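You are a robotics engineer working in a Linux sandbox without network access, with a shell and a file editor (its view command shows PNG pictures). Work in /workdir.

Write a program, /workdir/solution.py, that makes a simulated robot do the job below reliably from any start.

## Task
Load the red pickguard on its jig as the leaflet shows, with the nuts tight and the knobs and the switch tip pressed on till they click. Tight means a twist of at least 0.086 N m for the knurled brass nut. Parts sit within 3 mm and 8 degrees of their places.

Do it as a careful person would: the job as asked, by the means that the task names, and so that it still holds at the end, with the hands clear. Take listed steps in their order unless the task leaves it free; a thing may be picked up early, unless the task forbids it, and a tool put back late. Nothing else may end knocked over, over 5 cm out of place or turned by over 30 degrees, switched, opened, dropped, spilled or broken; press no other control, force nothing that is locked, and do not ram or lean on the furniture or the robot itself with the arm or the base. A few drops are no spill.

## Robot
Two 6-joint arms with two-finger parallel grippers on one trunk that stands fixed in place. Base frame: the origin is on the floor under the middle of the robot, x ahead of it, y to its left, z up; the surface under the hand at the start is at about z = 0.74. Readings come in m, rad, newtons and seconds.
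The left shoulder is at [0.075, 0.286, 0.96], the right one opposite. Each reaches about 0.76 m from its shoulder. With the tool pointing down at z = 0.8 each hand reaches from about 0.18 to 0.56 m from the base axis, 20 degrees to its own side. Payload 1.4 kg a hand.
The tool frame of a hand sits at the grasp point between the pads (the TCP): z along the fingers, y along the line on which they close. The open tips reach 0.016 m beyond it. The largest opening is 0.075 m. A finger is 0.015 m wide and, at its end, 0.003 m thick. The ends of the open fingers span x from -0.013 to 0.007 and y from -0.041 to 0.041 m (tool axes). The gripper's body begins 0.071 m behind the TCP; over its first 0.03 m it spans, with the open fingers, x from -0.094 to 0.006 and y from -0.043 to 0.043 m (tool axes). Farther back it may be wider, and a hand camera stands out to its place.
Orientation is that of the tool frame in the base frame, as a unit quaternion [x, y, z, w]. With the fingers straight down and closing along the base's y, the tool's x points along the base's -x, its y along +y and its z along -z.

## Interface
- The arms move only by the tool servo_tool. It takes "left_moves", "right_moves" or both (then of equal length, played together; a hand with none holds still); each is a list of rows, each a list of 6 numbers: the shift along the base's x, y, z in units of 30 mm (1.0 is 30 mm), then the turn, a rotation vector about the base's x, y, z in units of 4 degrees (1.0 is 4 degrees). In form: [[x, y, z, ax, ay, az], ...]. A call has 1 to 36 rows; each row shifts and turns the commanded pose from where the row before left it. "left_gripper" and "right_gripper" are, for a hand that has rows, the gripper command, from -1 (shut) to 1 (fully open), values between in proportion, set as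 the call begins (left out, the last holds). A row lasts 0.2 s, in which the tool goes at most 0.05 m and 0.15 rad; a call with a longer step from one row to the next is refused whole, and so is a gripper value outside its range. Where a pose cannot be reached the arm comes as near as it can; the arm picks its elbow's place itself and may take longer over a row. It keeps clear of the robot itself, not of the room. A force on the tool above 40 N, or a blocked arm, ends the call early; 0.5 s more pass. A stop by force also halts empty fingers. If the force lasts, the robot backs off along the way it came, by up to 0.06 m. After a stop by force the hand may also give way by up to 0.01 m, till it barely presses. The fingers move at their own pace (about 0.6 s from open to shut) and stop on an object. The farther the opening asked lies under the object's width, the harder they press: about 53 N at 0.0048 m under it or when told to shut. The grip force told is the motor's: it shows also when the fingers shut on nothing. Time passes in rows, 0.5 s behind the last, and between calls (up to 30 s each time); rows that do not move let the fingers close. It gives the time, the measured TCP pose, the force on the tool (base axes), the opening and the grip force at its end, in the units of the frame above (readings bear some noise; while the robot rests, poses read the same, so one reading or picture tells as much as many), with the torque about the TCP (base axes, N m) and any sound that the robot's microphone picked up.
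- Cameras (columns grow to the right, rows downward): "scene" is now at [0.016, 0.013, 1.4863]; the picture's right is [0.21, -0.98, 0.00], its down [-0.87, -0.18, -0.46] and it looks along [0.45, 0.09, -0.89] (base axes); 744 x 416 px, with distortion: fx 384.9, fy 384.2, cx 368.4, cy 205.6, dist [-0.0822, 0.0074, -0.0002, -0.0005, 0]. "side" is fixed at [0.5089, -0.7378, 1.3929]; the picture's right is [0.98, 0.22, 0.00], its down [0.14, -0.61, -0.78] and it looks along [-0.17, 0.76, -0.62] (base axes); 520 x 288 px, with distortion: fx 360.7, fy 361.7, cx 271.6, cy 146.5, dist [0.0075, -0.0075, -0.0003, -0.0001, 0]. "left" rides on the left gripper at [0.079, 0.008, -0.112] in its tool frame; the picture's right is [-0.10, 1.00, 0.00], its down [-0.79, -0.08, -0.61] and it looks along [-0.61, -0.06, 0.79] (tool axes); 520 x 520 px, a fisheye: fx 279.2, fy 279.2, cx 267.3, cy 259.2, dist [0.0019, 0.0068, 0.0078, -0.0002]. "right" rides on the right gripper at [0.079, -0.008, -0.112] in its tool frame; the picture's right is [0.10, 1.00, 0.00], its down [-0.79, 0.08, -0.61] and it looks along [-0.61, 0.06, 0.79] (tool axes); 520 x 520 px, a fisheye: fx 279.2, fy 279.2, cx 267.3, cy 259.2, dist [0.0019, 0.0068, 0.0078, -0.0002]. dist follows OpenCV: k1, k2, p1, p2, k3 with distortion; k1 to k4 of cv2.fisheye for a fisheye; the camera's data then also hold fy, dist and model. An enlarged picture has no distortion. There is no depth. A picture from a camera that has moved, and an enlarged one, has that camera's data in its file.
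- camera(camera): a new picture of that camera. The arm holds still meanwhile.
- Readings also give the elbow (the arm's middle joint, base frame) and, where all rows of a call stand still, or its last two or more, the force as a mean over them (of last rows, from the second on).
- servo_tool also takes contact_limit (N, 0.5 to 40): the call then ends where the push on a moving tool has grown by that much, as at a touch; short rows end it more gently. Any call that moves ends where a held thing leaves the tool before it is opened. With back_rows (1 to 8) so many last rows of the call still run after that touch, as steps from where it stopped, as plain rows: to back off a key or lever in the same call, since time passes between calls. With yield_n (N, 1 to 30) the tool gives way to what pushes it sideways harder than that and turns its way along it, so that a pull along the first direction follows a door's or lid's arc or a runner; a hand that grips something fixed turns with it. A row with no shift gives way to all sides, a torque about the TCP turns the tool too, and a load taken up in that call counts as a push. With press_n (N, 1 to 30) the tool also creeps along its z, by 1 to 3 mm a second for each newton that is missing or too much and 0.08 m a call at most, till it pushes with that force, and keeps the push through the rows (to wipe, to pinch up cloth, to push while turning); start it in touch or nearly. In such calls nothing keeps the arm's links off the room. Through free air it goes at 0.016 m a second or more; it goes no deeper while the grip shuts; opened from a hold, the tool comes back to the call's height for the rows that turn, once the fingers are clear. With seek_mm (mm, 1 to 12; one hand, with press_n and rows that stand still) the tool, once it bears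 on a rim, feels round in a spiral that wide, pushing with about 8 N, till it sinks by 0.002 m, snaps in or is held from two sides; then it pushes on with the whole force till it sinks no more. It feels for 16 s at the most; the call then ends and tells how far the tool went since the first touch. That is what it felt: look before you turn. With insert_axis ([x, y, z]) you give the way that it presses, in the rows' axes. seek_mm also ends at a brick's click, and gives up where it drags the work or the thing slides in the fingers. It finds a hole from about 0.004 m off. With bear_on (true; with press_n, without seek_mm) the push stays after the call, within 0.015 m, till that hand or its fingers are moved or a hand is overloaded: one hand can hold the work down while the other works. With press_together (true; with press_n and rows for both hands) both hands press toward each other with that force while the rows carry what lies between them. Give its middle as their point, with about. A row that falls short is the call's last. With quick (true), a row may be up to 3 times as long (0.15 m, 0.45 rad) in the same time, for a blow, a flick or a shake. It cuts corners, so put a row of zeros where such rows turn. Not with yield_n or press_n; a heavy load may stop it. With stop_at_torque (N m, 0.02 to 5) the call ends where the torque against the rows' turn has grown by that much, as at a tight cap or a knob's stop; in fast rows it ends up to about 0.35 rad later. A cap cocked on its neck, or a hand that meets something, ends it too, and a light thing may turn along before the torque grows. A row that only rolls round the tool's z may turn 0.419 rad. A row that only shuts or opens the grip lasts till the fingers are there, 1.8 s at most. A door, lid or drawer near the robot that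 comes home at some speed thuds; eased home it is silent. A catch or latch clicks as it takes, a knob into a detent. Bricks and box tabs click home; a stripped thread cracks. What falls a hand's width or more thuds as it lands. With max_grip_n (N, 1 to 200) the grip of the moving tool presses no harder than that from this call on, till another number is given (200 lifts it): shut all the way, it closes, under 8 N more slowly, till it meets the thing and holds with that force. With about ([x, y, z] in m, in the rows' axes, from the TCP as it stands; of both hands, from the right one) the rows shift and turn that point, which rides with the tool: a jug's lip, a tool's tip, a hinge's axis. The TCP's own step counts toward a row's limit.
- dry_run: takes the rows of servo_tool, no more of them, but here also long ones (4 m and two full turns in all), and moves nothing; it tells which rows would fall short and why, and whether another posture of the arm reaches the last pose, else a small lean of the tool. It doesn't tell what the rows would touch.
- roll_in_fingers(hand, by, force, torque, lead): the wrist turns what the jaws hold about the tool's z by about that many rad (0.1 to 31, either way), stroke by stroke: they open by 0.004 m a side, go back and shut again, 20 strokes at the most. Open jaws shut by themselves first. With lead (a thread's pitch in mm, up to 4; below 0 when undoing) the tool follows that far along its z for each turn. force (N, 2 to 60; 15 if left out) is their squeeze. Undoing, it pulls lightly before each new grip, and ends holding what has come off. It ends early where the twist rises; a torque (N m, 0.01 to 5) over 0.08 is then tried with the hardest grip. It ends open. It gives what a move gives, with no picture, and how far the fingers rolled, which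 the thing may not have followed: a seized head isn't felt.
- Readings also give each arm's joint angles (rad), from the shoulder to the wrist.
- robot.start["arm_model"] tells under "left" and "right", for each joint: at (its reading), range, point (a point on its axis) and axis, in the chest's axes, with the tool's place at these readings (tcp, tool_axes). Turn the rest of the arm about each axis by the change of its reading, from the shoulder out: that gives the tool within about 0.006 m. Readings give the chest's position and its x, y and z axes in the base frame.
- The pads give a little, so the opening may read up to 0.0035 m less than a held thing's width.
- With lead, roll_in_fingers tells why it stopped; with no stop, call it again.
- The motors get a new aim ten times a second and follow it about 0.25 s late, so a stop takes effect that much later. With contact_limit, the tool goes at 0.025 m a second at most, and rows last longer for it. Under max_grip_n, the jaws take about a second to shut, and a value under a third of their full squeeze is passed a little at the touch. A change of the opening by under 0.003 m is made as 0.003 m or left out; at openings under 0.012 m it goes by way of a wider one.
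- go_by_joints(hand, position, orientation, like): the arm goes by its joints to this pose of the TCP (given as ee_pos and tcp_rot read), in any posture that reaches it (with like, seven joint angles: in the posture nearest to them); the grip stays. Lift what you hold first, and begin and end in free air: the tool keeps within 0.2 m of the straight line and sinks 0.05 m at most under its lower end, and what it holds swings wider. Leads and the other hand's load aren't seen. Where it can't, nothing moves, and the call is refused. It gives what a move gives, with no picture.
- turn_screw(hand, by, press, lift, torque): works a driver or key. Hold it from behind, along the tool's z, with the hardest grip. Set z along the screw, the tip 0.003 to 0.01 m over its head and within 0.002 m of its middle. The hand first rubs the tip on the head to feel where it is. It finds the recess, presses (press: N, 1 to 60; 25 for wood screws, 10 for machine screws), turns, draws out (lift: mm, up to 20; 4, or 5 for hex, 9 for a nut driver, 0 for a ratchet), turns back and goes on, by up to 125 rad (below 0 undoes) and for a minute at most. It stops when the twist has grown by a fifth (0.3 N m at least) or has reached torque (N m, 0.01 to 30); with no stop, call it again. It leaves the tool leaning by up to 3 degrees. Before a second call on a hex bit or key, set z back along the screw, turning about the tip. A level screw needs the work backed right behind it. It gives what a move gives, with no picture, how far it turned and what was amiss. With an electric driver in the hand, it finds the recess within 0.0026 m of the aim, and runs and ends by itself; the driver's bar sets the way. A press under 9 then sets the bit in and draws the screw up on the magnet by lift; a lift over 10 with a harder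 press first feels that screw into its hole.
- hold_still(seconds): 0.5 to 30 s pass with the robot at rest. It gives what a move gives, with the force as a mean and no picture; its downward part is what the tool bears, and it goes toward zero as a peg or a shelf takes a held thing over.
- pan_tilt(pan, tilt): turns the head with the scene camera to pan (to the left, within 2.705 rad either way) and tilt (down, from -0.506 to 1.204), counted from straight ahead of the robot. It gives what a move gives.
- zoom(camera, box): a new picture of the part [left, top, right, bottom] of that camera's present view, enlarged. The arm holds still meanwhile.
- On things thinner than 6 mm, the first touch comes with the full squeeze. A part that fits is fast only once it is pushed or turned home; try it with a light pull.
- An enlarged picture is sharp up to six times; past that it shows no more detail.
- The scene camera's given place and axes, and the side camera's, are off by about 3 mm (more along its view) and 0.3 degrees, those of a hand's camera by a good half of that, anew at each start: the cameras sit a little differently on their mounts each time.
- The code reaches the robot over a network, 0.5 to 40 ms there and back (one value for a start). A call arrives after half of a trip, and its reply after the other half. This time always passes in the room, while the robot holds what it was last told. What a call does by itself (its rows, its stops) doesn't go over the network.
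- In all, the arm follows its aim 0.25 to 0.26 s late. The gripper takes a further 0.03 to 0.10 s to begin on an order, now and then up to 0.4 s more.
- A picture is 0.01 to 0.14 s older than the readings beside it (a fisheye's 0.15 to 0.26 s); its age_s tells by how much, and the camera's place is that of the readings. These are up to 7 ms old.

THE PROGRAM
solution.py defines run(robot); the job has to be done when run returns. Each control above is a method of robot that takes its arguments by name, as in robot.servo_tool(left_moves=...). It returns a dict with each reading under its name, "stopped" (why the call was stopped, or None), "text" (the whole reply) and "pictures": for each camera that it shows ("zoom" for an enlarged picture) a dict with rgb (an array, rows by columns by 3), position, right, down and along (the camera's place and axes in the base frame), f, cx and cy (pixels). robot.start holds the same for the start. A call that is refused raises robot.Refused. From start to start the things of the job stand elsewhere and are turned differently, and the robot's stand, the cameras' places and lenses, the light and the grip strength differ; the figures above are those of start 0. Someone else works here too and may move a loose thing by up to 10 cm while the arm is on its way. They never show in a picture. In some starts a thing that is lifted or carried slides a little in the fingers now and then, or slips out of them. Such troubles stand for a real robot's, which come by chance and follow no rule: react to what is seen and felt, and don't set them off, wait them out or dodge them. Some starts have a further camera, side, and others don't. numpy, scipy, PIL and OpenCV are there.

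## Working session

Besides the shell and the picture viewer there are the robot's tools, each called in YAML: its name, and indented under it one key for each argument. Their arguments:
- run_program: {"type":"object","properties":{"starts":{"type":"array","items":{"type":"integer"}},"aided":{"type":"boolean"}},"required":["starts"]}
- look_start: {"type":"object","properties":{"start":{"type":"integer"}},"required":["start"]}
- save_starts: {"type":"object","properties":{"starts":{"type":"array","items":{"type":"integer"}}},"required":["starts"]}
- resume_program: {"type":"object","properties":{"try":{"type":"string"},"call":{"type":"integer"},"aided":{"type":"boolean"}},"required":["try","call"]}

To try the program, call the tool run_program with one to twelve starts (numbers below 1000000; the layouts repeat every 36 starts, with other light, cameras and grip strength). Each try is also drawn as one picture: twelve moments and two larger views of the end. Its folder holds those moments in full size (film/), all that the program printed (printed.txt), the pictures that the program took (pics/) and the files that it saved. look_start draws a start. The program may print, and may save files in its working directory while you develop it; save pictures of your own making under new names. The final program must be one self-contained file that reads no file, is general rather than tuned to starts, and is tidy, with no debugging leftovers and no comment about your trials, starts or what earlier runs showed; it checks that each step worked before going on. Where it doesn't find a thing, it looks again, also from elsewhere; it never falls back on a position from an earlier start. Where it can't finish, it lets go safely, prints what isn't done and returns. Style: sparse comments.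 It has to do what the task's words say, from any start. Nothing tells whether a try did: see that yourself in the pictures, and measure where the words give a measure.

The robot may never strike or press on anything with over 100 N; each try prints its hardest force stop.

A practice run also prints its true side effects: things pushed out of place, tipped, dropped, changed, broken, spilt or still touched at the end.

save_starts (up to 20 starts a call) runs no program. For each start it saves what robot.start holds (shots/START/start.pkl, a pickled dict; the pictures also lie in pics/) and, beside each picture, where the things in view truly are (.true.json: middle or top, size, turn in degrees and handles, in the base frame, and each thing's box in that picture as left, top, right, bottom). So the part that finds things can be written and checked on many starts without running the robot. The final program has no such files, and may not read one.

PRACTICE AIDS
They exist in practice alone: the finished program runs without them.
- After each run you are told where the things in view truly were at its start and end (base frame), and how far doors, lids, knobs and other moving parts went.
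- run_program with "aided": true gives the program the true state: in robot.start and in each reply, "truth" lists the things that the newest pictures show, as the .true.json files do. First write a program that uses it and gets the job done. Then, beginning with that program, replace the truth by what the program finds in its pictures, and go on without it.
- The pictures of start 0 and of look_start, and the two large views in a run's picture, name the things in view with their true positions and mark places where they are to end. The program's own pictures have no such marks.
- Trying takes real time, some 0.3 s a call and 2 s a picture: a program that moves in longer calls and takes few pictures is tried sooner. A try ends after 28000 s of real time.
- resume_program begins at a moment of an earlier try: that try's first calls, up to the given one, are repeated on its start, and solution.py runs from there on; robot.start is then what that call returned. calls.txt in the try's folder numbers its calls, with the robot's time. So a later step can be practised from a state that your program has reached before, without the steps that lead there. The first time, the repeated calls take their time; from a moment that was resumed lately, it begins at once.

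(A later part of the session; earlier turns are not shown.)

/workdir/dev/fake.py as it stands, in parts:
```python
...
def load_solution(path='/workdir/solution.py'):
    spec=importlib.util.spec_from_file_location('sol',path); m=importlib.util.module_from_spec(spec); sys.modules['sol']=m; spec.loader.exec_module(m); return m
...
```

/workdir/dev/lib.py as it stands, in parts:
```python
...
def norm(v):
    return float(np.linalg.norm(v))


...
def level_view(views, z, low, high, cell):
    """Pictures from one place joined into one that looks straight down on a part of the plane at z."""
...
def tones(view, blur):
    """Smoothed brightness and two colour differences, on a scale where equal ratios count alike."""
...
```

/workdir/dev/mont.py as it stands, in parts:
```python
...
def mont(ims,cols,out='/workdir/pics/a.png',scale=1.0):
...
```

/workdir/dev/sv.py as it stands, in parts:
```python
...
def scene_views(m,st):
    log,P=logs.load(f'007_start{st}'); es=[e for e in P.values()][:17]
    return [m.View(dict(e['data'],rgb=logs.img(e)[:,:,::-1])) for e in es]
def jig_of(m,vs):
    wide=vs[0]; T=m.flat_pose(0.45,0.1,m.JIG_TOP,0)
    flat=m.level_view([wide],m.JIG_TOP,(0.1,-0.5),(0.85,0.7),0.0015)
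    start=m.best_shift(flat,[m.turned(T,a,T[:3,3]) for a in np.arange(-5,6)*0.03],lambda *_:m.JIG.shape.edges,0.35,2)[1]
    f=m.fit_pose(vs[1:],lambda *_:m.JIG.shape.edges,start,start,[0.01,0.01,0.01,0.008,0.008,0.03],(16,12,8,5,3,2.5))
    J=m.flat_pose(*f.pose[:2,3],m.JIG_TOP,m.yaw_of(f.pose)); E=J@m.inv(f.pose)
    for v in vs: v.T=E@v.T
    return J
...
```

```bash
cd /workdir/dev; cat d_x3.py d_x4.py d_x5.py d_x6.py; cat res.py last.py sv.py fake.py t7.py t2.py lf.py; ls ../runs ../shots; cat lib.sh
```

```text
def look(job,arm,p,r=0.03): return job.sight(arm,p,r)
def main(robot):
    job=resumed(robot); say([ (t.kind.name,mm(t.pose[:3,3])) for t in job.loose])
    step=Step(NUT,POT_SPOTS[2],13.0,27.6)
    seat=job.jig.pose@flat_pose(step.spot[0]*MM,step.spot[1]*MM,step.seat*MM,0)
    thing=min((t for t in job.loose if t.kind is NUT),key=lambda t:-t.pose[0,3])
    g=upright_grasps(NUT); k=np.abs(g.leans)<0.01; g=Grasps(*[x[k] for x in g])
    goals=np.array([seat@pose(R=rot_z(a)) for a in np.arange(24)*PI/12])
    target=job.beneath(step,seat)
    relief=Relief(job.ground,[o for o in job.things() if o not in (thing,target)])
    leg=plan_legs(job.arms,g,thing.pose,goals,[],relief,last=lambda arm:np.nan_to_num(np.abs(arm.rough_joints(goals[:,None]@g.poses)[...,5]),nan=9))
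    arm=leg.arm; arm.drift=np.eye(4); job.pick(leg,thing); seat=leg.goal
    relative=inv(target.pose)@seat; depth=0.0146; goal=above(seat,depth)
    job.travel(arm,above(goal,0.02)@inv(job.hold)); arm.move(above(goal,0.009)@inv(job.hold),still=2)
    job.sight(arm,goal[:3,3],0.045,target)
    for i in range(4):
        arm.settle(goal,job.hold,0.0008,0,0.003)
        job.sight(arm,goal[:3,3],0.045,target); seat=target.pose@relative; goal=above(seat,depth)
        arm.settle(goal,job.hold,0.0004,0,0.002,8)
        if arm.feel(goal,job.hold,0,0.002): break
    job.descend(arm,seat[2,3]+0.002,0)
    job.sight(arm,seat[:3,3],0.03)
    arm.feel(seat,job.hold,0,0.002,5)
    job.sight(arm,seat[:3,3],0.03)
    arm.feel(above(seat,-0.003),job.hold,0,0.002,4)
    job.sight(arm,seat[:3,3],0.03); snapshot(job)
    say('q',arm.q*1000)
    for i in range(3):
        arm.read(robot.roll_in_fingers(hand=arm.side,by=6.28,lead=1.0,torque=0.12)); arm.lost=True; arm.calm=True
        say('tool',dd(seat@inv(job.hold),arm.tool()))
        job.load=None
        view=job.sight(arm,seat[:3,3],0.03)
        f=fit_pose([view],lambda v,T:visible_edges(v,thing,T,job.things()),thing.pose,thing.pose,[0.0003,0.0003,0.004,0.01,0.01,0.01],(18,12,8,5,3)); thing.pose=f.pose
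        say('nut',dd(seat,thing.pose))
def run(robot): harness(robot,main)
def swing(arm,T,axis,angle,force,step=0.14,**o):
    n=int(abs(angle)/step)+2; sp=np.ones(n); sp[[0,-1]]=0.4
    path=[arm.joints(turned(T,a,axis)) for a in angle*np.cumsum(sp)/sp.sum()]
    point=apply(inv(T),axis)
    push=np.array([jacobian(arm.side,q,point).T@np.r_[0,0,-force,0,0,0]/STIFFNESS*min(1,(i+1)/3) for i,q in enumerate(path)]) if force else None
    ok=arm.follow(path,push,still=3,**o); G=turned(T,angle,axis)
    say('swing',ok,'%.2f'%angle,dd(G,arm.tool()),'M',arm.reply[arm.side+'_moment'],'F',arm.reply[arm.side+'_mean force'],'w',mm(arm.width),arm.reply[arm.side+'_grip_force'])
def room(arm,T,axis,sign):
    a=sign*np.arange(1,90)*0.05
    m=joint_margin(arm.rough_joints(np.array([turned(T,x,axis) for x in a])))
    return a[max(0,np.argmax(np.r_[m,-1]<0.06)-1)]
def main(robot):
    job=resumed(robot); arm=job.active; nut=job.load
    pot=min((t for t in job.mounted if t.kind is POT),key=lambda t:norm(t.pose[:2,3]-nut.pose[:2,3]))
    axis=apply(pot.pose,[0,0,0.02]); level=job.jig.pose[2,3]+0.0073
    T=arm.tool(); a=room(arm,T,axis,-1)
    swing(arm,T,axis,a,4.0,max_grip_n=15)
    job.load=None; job.loose.remove(nut)
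    for i in range(14):
        arm.follow([arm.q]); arm.grip(0.027)
        base=finger_pose(np.r_[axis[:2],level+0.003],yaw_of(arm.tool())+PI/2+PI,0.0)
        if base[:3,0]@arm.tool()[:3,0]<0: base=turned(base,PI,axis)
        arm.move(base,still=2)
        view=job.sight(arm,axis,0.04)
        f=fit_pose([view],lambda v,T:visible_edges(v,nut,T,job.things()),nut.pose,flat_pose(*axis[:2],nut.pose[2,3],0),[0.0004,0.0004,0.003,0.01,0.01,0.01],(12,8,5,3)); nut.pose=f.pose
        say('NUT',mm(nut.pose[:3,3]-np.r_[axis[:2],level]),[ (t['name'][-3:],t['centre'],t['yaw']) for t in robot.truth if norm(np.subtract(t['centre'][:2],axis[:2]))<0.01])
        snapshot(job)
        a=room(arm,base,axis,1); swing(arm,base,axis,a,0); T=above(turned(base,a,axis),-0.002)
        arm.settle(T,np.eye(4),0.001,0.0)
        arm.grip(0,max_grip_n=15)
        T=above(T,(arm.tool()-T)[2,3]); swing(arm,T,axis,room(arm,T,axis,-1),4.0)
        if abs(arm.reply[arm.side+'_moment'][2])>0.16: break
    snapshot(job); job.sight(arm,axis,0.04)
def run(robot): harness(robot,main)
def main(robot):
    job=resumed(robot); arm=job.active
    pot=min((t for t in job.mounted if t.kind is POT),key=lambda t:t.pose[0,3])
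    axis=apply(pot.pose,[0,0,0.02]); level=job.jig.pose[2,3]+0.0073
    def tr():
        arm.picture(axis,0.03); return [ (t['name'][-3:],t['centre'][2],t['yaw']) for t in robot.truth if norm(np.subtract(t['centre'][:2],axis[:2]))<0.01]
    def upright(h):
        base=finger_pose(np.r_[axis[:2],level+h],yaw_of(arm.tool())+PI/2+PI,0.0)
        return turned(base,PI,axis) if base[:3,0]@arm.tool()[:3,0]<0 else base
    base=upright(0.003); arm.move(base,still=2); job.sight(arm,axis,0.04)
    for h,force,steps in ((0.003,0.01,[-0.3]*13),(0.003,0.01,[-0.3]*4)):
        base=upright(0.003); arm.move(base,still=2)
        a=room(arm,base,axis,1); swing(arm,base,axis,a,0); T=above(turned(base,a,axis),h-0.003)
        job.sight(arm,axis,0.04); arm.settle(T,np.eye(4),0.0005,0.0,tries=5); job.sight(arm,axis,0.04)
        arm.grip(0,max_grip_n=200); say('grip at',dd(upright(0),arm.tool()),tr())
        T=above(T,(arm.tool()-T)[2,3])
        for s in steps:
            swing(arm,T,axis,s,force); T=turned(T,s,axis); say('      ',tr())
            if arm.width<0.012: return
        arm.follow([arm.q]); arm.grip(0.027); snapshot(job)
def run(robot): harness(robot,main)
def main(robot):
    job=resumed(robot); arm=job.active; arm.move(above(arm.tool(),0.035)); arm.grip(0.033,max_grip_n=200)
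    step=Step(KNOB,POT_SPOTS[2],13.0,27.6)
    seat=job.jig.pose@flat_pose(step.spot[0]*MM,step.spot[1]*MM,step.seat*MM,0)
    job.loose.append(Thing(KNOB,flat_pose(0.212,-0.106,TABLE,0)))
    thing=min((t for t in job.loose if t.kind is KNOB),key=lambda t:abs(t.pose[0,3]-0.237))
    g=upright_grasps(KNOB)
    goals=np.array([seat@pose(R=rot_z(a)) for a in np.arange(24)*PI/12])
    target=job.beneath(step,seat)
    relief=Relief(job.ground,[o for o in job.things() if o not in (thing,target)])
    leg=plan_legs(job.arms,g,thing.pose,goals,[],relief)
    arm=leg.arm; arm.drift=np.eye(4); job.pick(leg,thing); seat=leg.goal
    relative=inv(target.pose)@seat; depth=0.0146; goal=above(seat,depth)
    job.travel(arm,above(goal,0.02)@inv(job.hold)); arm.move(above(goal,0.009)@inv(job.hold),still=2)
    job.sight(arm,goal[:3,3],0.045,target); snapshot(job)
    for i in range(4):
        arm.settle(goal,job.hold,0.0008,0,0.003)
        job.sight(arm,goal[:3,3],0.045,target); seat=target.pose@relative; goal=above(seat,depth)
        arm.settle(goal,job.hold,0.0004,0,0.002,8)
        if arm.feel(goal,job.hold,0,0.002): break
        arm.move(above(goal,0.005)@inv(job.hold))
    for f in (0,2,5,8,12,16,20,25,30):
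        job.descend(arm,(arm.tool()@job.hold)[2,3]-0.003,f); d=arm.drift; job.sight(arm,seat[:3,3],0.04); say('force',f,dd(seat,thing.pose),[ (t['name'][-3:],t['centre'][2]) for t in robot.truth if norm(np.subtract(t['centre'][:2],seat[:2,3]))<0.01]); arm.drift=d
        if f==2: snapshot(job)
    job.let_go(arm); job.sight(arm,seat[:3,3],0.04); job.loose.remove(thing); job.mounted.append(thing); snapshot(job)
def run(robot): harness(robot,main)
# python res.py RUN CALL -> d_res.py with the job's state at that call
import sys,pickle,base64,zlib,numpy as np
run,call=sys.argv[1],int(sys.argv[2])
d=pickle.load(open(f'/workdir/runs/{run}/log.pkl','rb'))
print(sorted(d['saved']))
st=dict(d.get('first') or d['start']); st['pictures']={c:dict(p,rgb=np.zeros_like(p['rgb'])) for c,p in st['pictures'].items()}
b=base64.b64encode(zlib.compress(pickle.dumps((st,d['saved'][call],call)))).decode()
open('d_res.py','w').write('''
def resumed(robot):
    import base64,zlib
    st,blob,n0=pickle.loads(zlib.decompress(base64.b64decode(%r)))
    now=robot.start; robot.start=st; robot.n0=n0; robot.first=st
    job=Job(robot); restore(job,blob)
    for arm in job.arms:
        if arm.side+'_ee_pos' in now: arm.read(now)
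        arm.lost=True
    return job
'''%b)
import pickle,subprocess,sys
run=sys.argv[1]; d=pickle.load(open(f'/workdir/runs/{run}/log.pkl','rb'))
p=[str(i+1) for i,(n,k,r) in enumerate(d['log']) if r['pictures']]
subprocess.run(['python','fake.py',run,sys.argv[2],sys.argv[3]]+eval('p['+sys.argv[4]+']'))
# offline survey data from runs/007
import sys,pickle,numpy as np,cv2
from fake import load_solution
import logs
from t2 import truth
from mont import mont
def scene_views(m,st):
    log,P=logs.load(f'007_start{st}'); es=[e for e in P.values()][:17]
    return [m.View(dict(e['data'],rgb=logs.img(e)[:,:,::-1])) for e in es]
def jig_of(m,vs):
    wide=vs[0]; T=m.flat_pose(0.45,0.1,m.JIG_TOP,0)
    flat=m.level_view([wide],m.JIG_TOP,(0.1,-0.5),(0.85,0.7),0.0015)
    start=m.best_shift(flat,[m.turned(T,a,T[:3,3]) for a in np.arange(-5,6)*0.03],lambda *_:m.JIG.shape.edges,0.35,2)[1]
    f=m.fit_pose(vs[1:],lambda *_:m.JIG.shape.edges,start,start,[0.01,0.01,0.01,0.008,0.008,0.03],(16,12,8,5,3,2.5))
    J=m.flat_pose(*f.pose[:2,3],m.JIG_TOP,m.yaw_of(f.pose)); E=J@m.inv(f.pose)
    for v in vs: v.T=E@v.T
    return J
if __name__=='__main__':
    m=load_solution('/workdir/dev/lib.py'); ims=[]
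    for st in map(int,sys.argv[1:]):
        vs=scene_views(m,st); J=jig_of(m,vs)
        f=m.level_view(vs[1:],m.TABLE,J[:2,3]+[-0.27,-0.46],J[:2,3]+[0.42,0.44],0.0011); ims.append(f.rgb[:,:,::-1].copy()); cv2.putText(ims[-1],str(st),(4,22),0,0.8,(0,0,255),2)
    mont(ims,2)
# kinematic stand-in that only checks that the code runs (pictures come from a logged run or are blank)
import pickle,sys,glob,cv2,numpy as np,importlib.util
def load_solution(path='/workdir/solution.py'):
    spec=importlib.util.spec_from_file_location('sol',path); m=importlib.util.module_from_spec(spec); sys.modules['sol']=m; spec.loader.exec_module(m); return m
class Diverged(BaseException): pass
class Replay:
    fake=True
    class Refused(Exception): pass
    def __init__(s,run):
        s.d=pickle.load(open(f'/workdir/runs/{run}/log.pkl','rb')); s.start=s.d['start']; s.i=0
        s.files=[f for f in sorted(glob.glob(f'/workdir/runs/{run}/pics/*.png'),key=lambda f:int(f.split('/')[-1].split('_')[0])) if not f.split('/')[-1].startswith('000_')]
        s.pic={}; k=0
        n=sum(len(r['pictures']) for _,_,r in s.d['log']); k=len(s.files)-n
        for i,(name,kw,r) in enumerate(s.d['log']):
            for c in r['pictures']: s.pic[i+1]=s.files[k]; k+=1
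    def __getattr__(s,name):
        def call(**kw):
            if s.i>=len(s.d['log']) or s.d['log'][s.i][0]!=name: raise Diverged(f'call {s.i+1}: {name}')
            r=dict(s.d['log'][s.i][2]); s.i+=1
            r['pictures']={c:dict(p,rgb=cv2.imread(s.pic[s.i])[:,:,::-1]) for c,p in r['pictures'].items()}
            return r
        return call
def sheet(run,calls,cols=4,size=460,out='/workdir/pics/a.png',marks=True):
    from mont import mont
    R=Replay(run); ims=[]
    for c in calls:
        c=min(R.pic,key=lambda k:abs(k-c-0.1)); im=cv2.imread(R.pic[c]); k=size/im.shape[1]; im=cv2.resize(im,None,fx=k,fy=k,interpolation=cv2.INTER_AREA if k<1 else cv2.INTER_CUBIC)
        for j,(n,who,uv) in enumerate([m for m in R.d['marks'] if m[0]==c and marks]):
            for u in (uv+0.5)*k-0.5:
                if abs(u).max()<3000: cv2.circle(im,(int(u[0]*16),int(u[1]*16)),11,[(0,255,0),(255,0,255),(0,0,255),(255,255,0)][j%4],-1,cv2.LINE_AA,4)
        cv2.putText(im,str(c),(4,22),0,0.7,(0,255,255),2); ims.append(im)
    mont(ims,min(cols,len(ims)),out)
if __name__=='__main__':
    if sys.argv[1]=='replay':
        m=load_solution(); m.run(Replay(sys.argv[2])); open('/workdir/pics/trace.txt','w').write('\n'.join(m.LINES)+'\n')
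    else: sheet(sys.argv[1],[int(x) for x in sys.argv[4:]],int(sys.argv[2]),int(sys.argv[3]))
from fake import *
import json,time
m=load_solution()
from t2 import truth
class R:
    fake=True; Refused=Exception
    start=pickle.load(open('../shots/6/start.pkl','rb'))
for st in map(int,sys.argv[1:]):
    R.start=pickle.load(open(f'../shots/{st}/start.pkl','rb')); R.start['truth']=truth(st); m.TAP=m.Tap(R)
    job=m.Job(m.TAP); g=[t for t in truth(st) if 'guard' in t['name']][0]
    job.jig=m.Thing(m.JIG,m.flat_pose(g['centre'][0],g['centre'][1]-0.24,m.JIG_TOP,0)); job.mounted=[job.jig]; job.scene_error=np.eye(4); job.survey()
    print('\n',st,end=' ')
    for step in m.STEPS:
        seat=job.jig.pose@m.flat_pose(step.spot[0]*.001,step.spot[1]*.001,step.seat*.001,np.radians(step.spot[2]))
        spare=max(0,1-step.seat-min(g.tips for g in step.kind.grips))*.001; goals=np.array([seat@m.pose((0,0,spare),m.rot_z(a)) for a in np.arange(0,6.27,step.kind.period)])
        thing=min((t for t in job.loose if t.kind is step.kind),key=lambda t:t.pose[0,3]); G=m.upright_grasps(step.kind); out=[]; t0=time.time()
        for i in range(4):
            relief=m.Relief(job.ground,[o for o in job.things() if o not in (thing,job.beneath(step,seat))])
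            leg=m.plan_legs(job.arms,G,thing.pose,goals,job.free_spots(thing,relief),relief)
            if leg is None: out.append('NONE'); break
            a=leg.arm; a.q=m.PARKED[a.side]; q=a.joints(m.above(thing.pose@leg.grasp,m.HOVER)); p=m.route(a,q,job.relief(),0.03)
            out.append(f'{a.side[0]} w{leg.width*1000:.0f} L{np.degrees(np.arcsin(-leg.grasp[2,0])):.0f}'); thing.pose=leg.goal
            if leg.final: break
        job.loose.remove(thing); thing.pose=seat; job.mounted.append(thing); print(step.kind.name[:3],'>'.join(out),end=' | ')
import json,glob,numpy as np
from p0_kin import *
def truth(st):
    out={}
    for f in glob.glob(f'/workdir/shots/{st}/pics/*.true.json'):
        for t in json.load(open(f))['things']: out[(t['name'],tuple(t['centre']))]=t
    return list(out.values())
if __name__=='__main__':
  for st in range(18):
    T=truth(st); g=[t for t in T if 'pickguard' in t['name']][0]; J=np.array(g['centre'][:2])+[0,-0.24]
    d=lambda p,k:norm(np.array(p[:2])-ARM_ROOT[k][:2])
    far=sorted([(round(min(d(t['centre'],k) for k in SIDES),3),t['name'].split()[-1],t['centre'][:2],int(t['yaw'])) for t in T])[::-1][:2]
    near=min(T,key=lambda t:t['centre'][0])
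    print(st,len(T),'J',J.round(2),'coil1 L/R %.2f %.2f'%tuple(d(J+[.082,.034],k) for k in SIDES),'pot1 %.2f %.2f'%tuple(d(J+[-.038,-.039],k) for k in SIDES),far,near['name'].split()[-1],near['centre'][:2])
from sv import *
from scipy.optimize import least_squares
np.set_printoptions(precision=1,suppress=True)
m=load_solution('/workdir/dev/lib.py')
C={0:[(545,314),(895,351),(941,78),(529,46)],1:[(505,797-520),(842,838-520),(881,569-520),(490,534-520)],17:[(533,1283-1040),(802,1312-1040),(829,1093-1040),(521,1067-1040)]}
def ray(v,uv,z):
    return least_squares(lambda p:v.project(np.r_[p,z])-((np.array(uv)+.5)/2-.5),[0.5,0]).x
for st in C:
    vs=scene_views(m,st); J=jig_of(m,vs); v=vs[0]; uv=(np.array(C[st])+.5)/2-.5
    def f(p):
        x,y,a,w,d,h=p; P=m.apply(m.flat_pose(x,y,m.TABLE,a),[[0,w/2,0],[0,-w/2,0],[d,-w/2,h],[d,w/2,h]]); return (v.project(P)-uv).ravel()
    r=least_squares(f,[J[0,3]+.15,J[1,3],0,.42,.1,.25]); print(st,(r.x-np.r_[J[:2,3],0,0,0,0])*1000,np.abs(r.fun).max())
    if st==0:
        for name,u,z in [('mail bl',(1089,400),0),('mail back',(1082,325),0),('mail top',(1094,290),.06),('mail top',(1094,290),.08),('mail top',(1094,290),.1),('green',(1122,508),0),('pedal',(355,372),0),('pedal',(393,282),0),('plug',(336,420),0.004),('leaf2',(1222,385),0)]: print(name,(ray(v,u,m.TABLE+z)-J[:2,3])*1000)
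    if st==17:
        for name,u,z in [('mail bl',(958,1350),0),('mail back',(953,1288),0),('mail top',(963,1262),.06),('mail top',(963,1262),.08),('green',(978,1425),0),('green top',(980,1398),0.025),('yel',(974,1478),0),('yel top',(977,1443),.03),('blue',(974,1540),0),('bluetop',(977,1491),.035)]: print(name,(ray(v,(u[0],u[1]-1040),m.TABLE+z)-J[:2,3])*1000)
../runs:
002_start1
003_start0
004_start0
005_start0
005_start12
005_start6
006_start6
007_start0
007_start1
007_start15
007_start17
007_start2
007_start5
007_start6
007_start9
008_start1
008_start13
008_start6
009_start15
010_start6
011_start6
012_start0
013_start13
013_start6
014_start1
014_start13
014_start3
014_start6
015_start13
016_start10
016_start12
016_start3
016_start6
017_start10
017_start12
017_start16
017_start6
018_start10
019_start10
020_start10
021_start10
022_start10
023_start10
024_start10
025_start10
026_start10

../shots:
0
1
10
11
12
13
14
15
16
17
2
3
4
5
6
7
8
9
cd /workdir/dev; cat p[0-9]*.py > lib.py
```

```bash
cd /workdir/dev; bash lib.sh; cat mont.py logs.py; cat x4.py; python sv.py 0 17; ls ../runs/007_start0/pics | head -50
```

```text
import cv2,numpy as np,sys
def mont(ims,cols,out='/workdir/pics/a.png',scale=1.0):
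    ims=[cv2.imread(i) if isinstance(i,str) else i for i in ims]
    ims=[cv2.resize(i,None,fx=scale,fy=scale,interpolation=cv2.INTER_AREA if scale<1 else cv2.INTER_CUBIC) if scale!=1 else i for i in ims]
    h=max(i.shape[0] for i in ims); w=max(i.shape[1] for i in ims)
    rows=(len(ims)+cols-1)//cols
    M=np.zeros((rows*h,cols*w,3),np.uint8)
    for k,i in enumerate(ims):
        if i.ndim==2: i=cv2.cvtColor(i,cv2.COLOR_GRAY2BGR)
        M[k//cols*h:k//cols*h+i.shape[0],k%cols*w:k%cols*w+i.shape[1]]=i
    cv2.imwrite(out,M)
if __name__=='__main__':
    import glob
    d=sys.argv[1]; cols=int(sys.argv[2]); sc=float(sys.argv[3])
    ims=[]
    for n in sys.argv[4:]:
        for f in sorted(glob.glob(f'/workdir/runs/{d}/pics/{int(n):03d}_*.png')):
            im=cv2.imread(f); cv2.putText(im,n,(4,22),0,0.8,(0,255,255),2); ims.append(im)
    mont(ims,cols,scale=sc)
import pickle,glob,cv2,numpy as np
def load(d):
    log=pickle.load(open(f'/workdir/runs/{d}/log.pkl','rb'))
    files=[f for f in sorted(glob.glob(f'/workdir/runs/{d}/pics/*.png'),key=lambda f:int(f.split('/')[-1].split('_')[0])) if not f.split('/')[-1].startswith('000_')]
    pics=[e for e in log if e['kind']=='pic']
    assert len(files)==len(pics),(len(files),len(pics))
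    for e,f in zip(pics,files): e['file']=f
    return log,{e['n']:e for e in pics}
def img(e): return cv2.imread(e['file'])
def show(d,ns,cols,scale=1.0,out='/workdir/pics/a.png'):
    from mont import mont
    log,P=load(d); ims=[]
    for n in ns:
        im=img(P[n]); cv2.putText(im,str(n),(4,22),0,0.8,(0,255,255),2); ims.append(im)
    mont(ims,cols,out,scale)
from p0_kin import *
exec(open('/workdir/dev/p1_cam.py').read())
def view(e):
    return View(dict(e['data'],rgb=img(e)[:,:,::-1]))
def ortho(views,T,xr,yr,res):
    X,Y=np.meshgrid(np.arange(xr[1],xr[0],-res),np.arange(yr[1],yr[0],-res),indexing='ij')
    P=apply(T,np.stack([X,Y,0*X],-1)); out=np.zeros(X.shape+(3,),np.uint8); best=np.zeros(X.shape)
    for v in views:
        uv=v.project(P); m=np.minimum(np.minimum(uv[...,0],v.w-1-uv[...,0]),np.minimum(uv[...,1],v.h-1-uv[...,1]))
        s=v.sample(uv); k=m>best; out[k]=s[k]; best[k]=m[k]
    return out
for _f in ('p2_shape','p3_fit'): exec(open(f'/workdir/dev/{_f}.py').read())
def draw(v,T,samples,im=None,col=(0,255,0),k=1):
    if im is None: im=cv2.resize(v.rgb[:,:,::-1],None,fx=k,fy=k,interpolation=cv2.INTER_CUBIC)
    for u in (v.project(apply(T,samples[:,:3]))+0.5)*k-0.5:
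        if abs(u).max()<5000: cv2.circle(im,(int(u[0]*16),int(u[1]*16)),12,col,-1,cv2.LINE_AA,4)
    return im
PARK={'left':np.array([1.9,0.2,1.55,1.39,0,0]),'right':np.array([-1.9,0.2,1.55,1.39,0,0])}
def run(robot):
    g=Rig(robot)
    tr={t['name'].split()[-1]:np.array(t['centre']) for t in robot.start['truth']}
    J=tr['pickguard']+[0,-0.24,0]
    g.play({k:g.jpath(k,PARK[k]) for k in SIDES})
    g.head(0.3,1.05)
    v=View(g.pic('scene'))
    for dy in (0.0,0.24):
        for dx in (-0.115,-0.04,0.04,0.115):
            u=v.project(J+[dx,dy,0]); g.pic('scene',[u[0]-62,u[1]-35,u[0]+62,u[1]+35])
    rng=np.random.default_rng(1)
    for k in ('right','left'):
        n=0
        g.play({k:g.jpath(k,np.array([0,0.2,1.55,1.2,0,0]))})
        while n<22:
            c=J+[rng.uniform(-0.13,0.06),rng.uniform(-0.1,0.05),0.01]
            az=np.arctan2(*(c-ARM_ROOT[k])[[1,0]])
            R=rot_z(az+rng.uniform(-0.5,0.5))@rot_y(-rng.uniform(0,0.8))@rot_z(rng.uniform(-1.4,1.4))@DOWN
            T=pose(c-R[:,2]*0.02+[0,0,rng.uniform(0.06,0.09)],R)
            if joint_margin(ik(k,T))<0.08 or apply(T,[-0.09,0,-0.07])[0]>J[0]+0.12: continue
            if apply(T,[0.09,0,-0.12])[0]<0.22: continue
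            path=g.jpath(k,ik(k,T))
            if min(p[2,3] for p in path)<0.815: continue
            g.play({k:path+[T]*2}); n+=1
            g.pic(k,[117,20,417,320])
        g.go(k,shifted(g.cmd[k],[0,0,0.06]))
        g.play({k:g.jpath(k,np.array([0,0.2,1.55,1.2,0,0]))})
        if k=='right': g.play({k:g.jpath(k,PARK[k])})
    if abs(robot.start['left_ee_pos'][0]-0.3229)<2e-4:
        best=[]
        for i in range(30000):
            q=rng.uniform([-1,-0.5,0.8,-1.4,-1.4,-1.9],[0,0.8,2.8,1.4,1.4,1.9]); T=fk('left',q); c=T[:3,3]
            if not(0.25<c[0]<0.42 and -0.1<c[1]<0.2 and 1.0<c[2]<1.2): continue
            d=c-v.T[:3,3]; d/=norm(d); best.append((abs(d@T[:3,1]),i,q))
        q=max(best)[2]; print(max(best))
        g.play({k:g.jpath(k,q)}); T=g.cmd[k]
        for gr in (1,-1):
            g.play({k:[T]*4},left_gripper=gr)
            u=v.project(apply(T,[0,0,-0.07])); g.pic('scene',[u[0]-200,u[1]-110,u[0]+200,u[1]+110]); u=v.project(apply(T,[0,0,-0.01])); g.pic('scene',[u[0]-80,u[1]-45,u[0]+80,u[1]+45])
    g.save()
000_left.json
000_left.png
000_right.json
000_right.png
000_scene.json
000_scene.png
000_side.json
000_side.png
004_scene.json
004_scene.png
005_zoom.json
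005_zoom.png
006_zoom.json
006_zoom.png
007_zoom.json
007_zoom.png
008_zoom.json
008_zoom.png
009_zoom.json
009_zoom.png
010_zoom.json
010_zoom.png
011_zoom.json
011_zoom.png
012_zoom.json
012_zoom.png
013_zoom.json
013_zoom.png
014_zoom.json
014_zoom.png
015_zoom.json
015_zoom.png
016_zoom.json
016_zoom.png
017_zoom.json
017_zoom.png
018_zoom.json
018_zoom.png
019_zoom.json
019_zoom.png
020_zoom.json
020_zoom.png
```

View /workdir/pics/a.png

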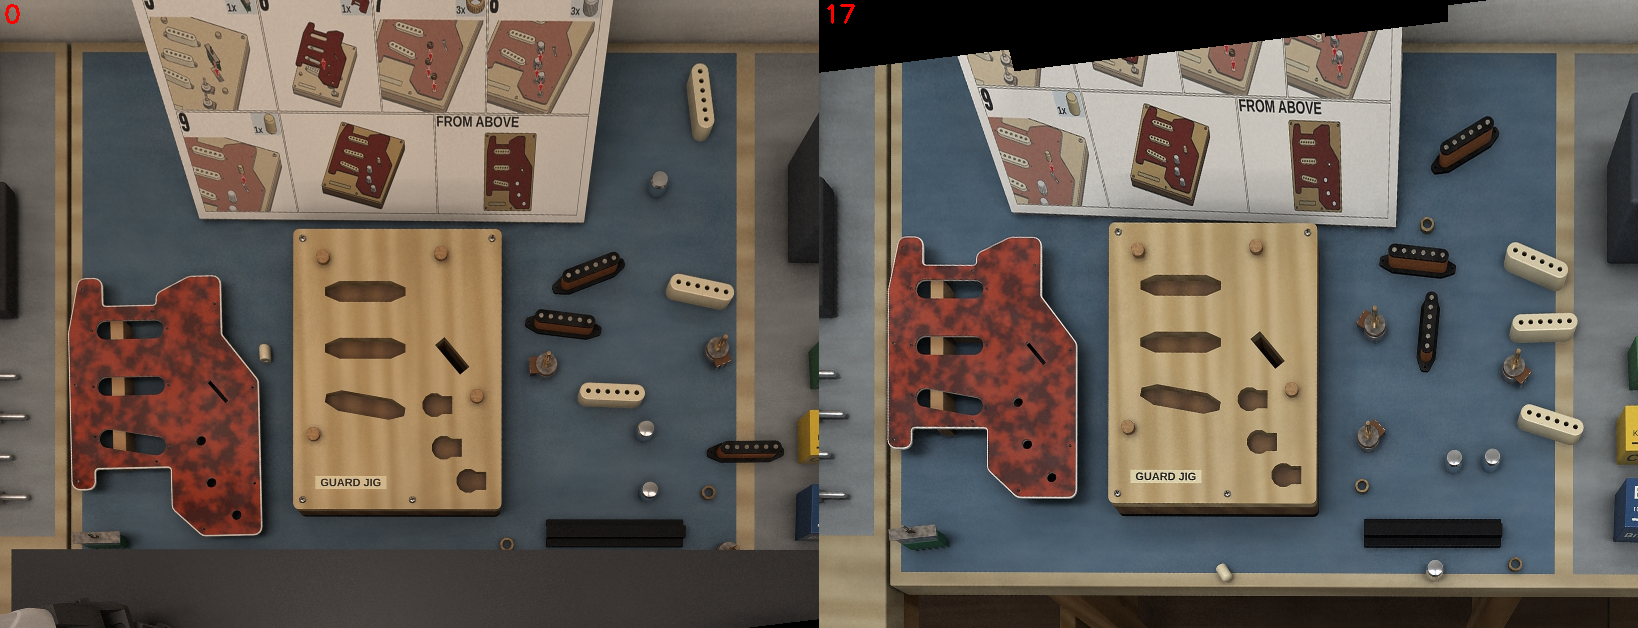

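```bash
cd /workdir/dev; cat > fg.py <<'E'
from sv import *
import warnings; warnings.simplefilter('ignore')
m=load_solution('/workdir/dev/lib.py')
def running_median(a,n,axis):
    pad=[(0,0)]*3; pad[axis]=(n,n)
    w=np.sort(np.lib.stride_tricks.sliding_window_view(np.pad(a,pad,constant_values=np.nan),2*n+1,axis),-1)
    return np.nan_to_num(np.take_along_axis(w,np.isfinite(w).sum(-1,keepdims=True)//2*np.isfinite(w[...,:1]),-1)[...,0])
ims=[]
for st in map(int,sys.argv[1:]):
    vs=scene_views(m,st); J=jig_of(m,vs)
    f=m.level_view(vs[1:],m.TABLE,J[:2,3]+[-0.23,-0.44],J[:2,3]+[0.36,0.38],0.001)
    t=m.tones(f,0.7); d=[]
    for axis in (0,1):
        small=t[::6] if axis==0 else t[:,::6]
        bg=cv2.resize(running_median(small,15,axis),(f.w,f.h))
        d.append(np.linalg.norm((t-bg)*[1,1.5,2],axis=-1))
    ims+= [f.rgb[:,:,::-1],np.clip(np.minimum(*d)*400,0,255).astype(np.uint8)]
mont(ims,2)
E
time python fg.py 5 2
```

```text
real	0m5.906s
user	0m5.731s
sys	0m0.415s
```

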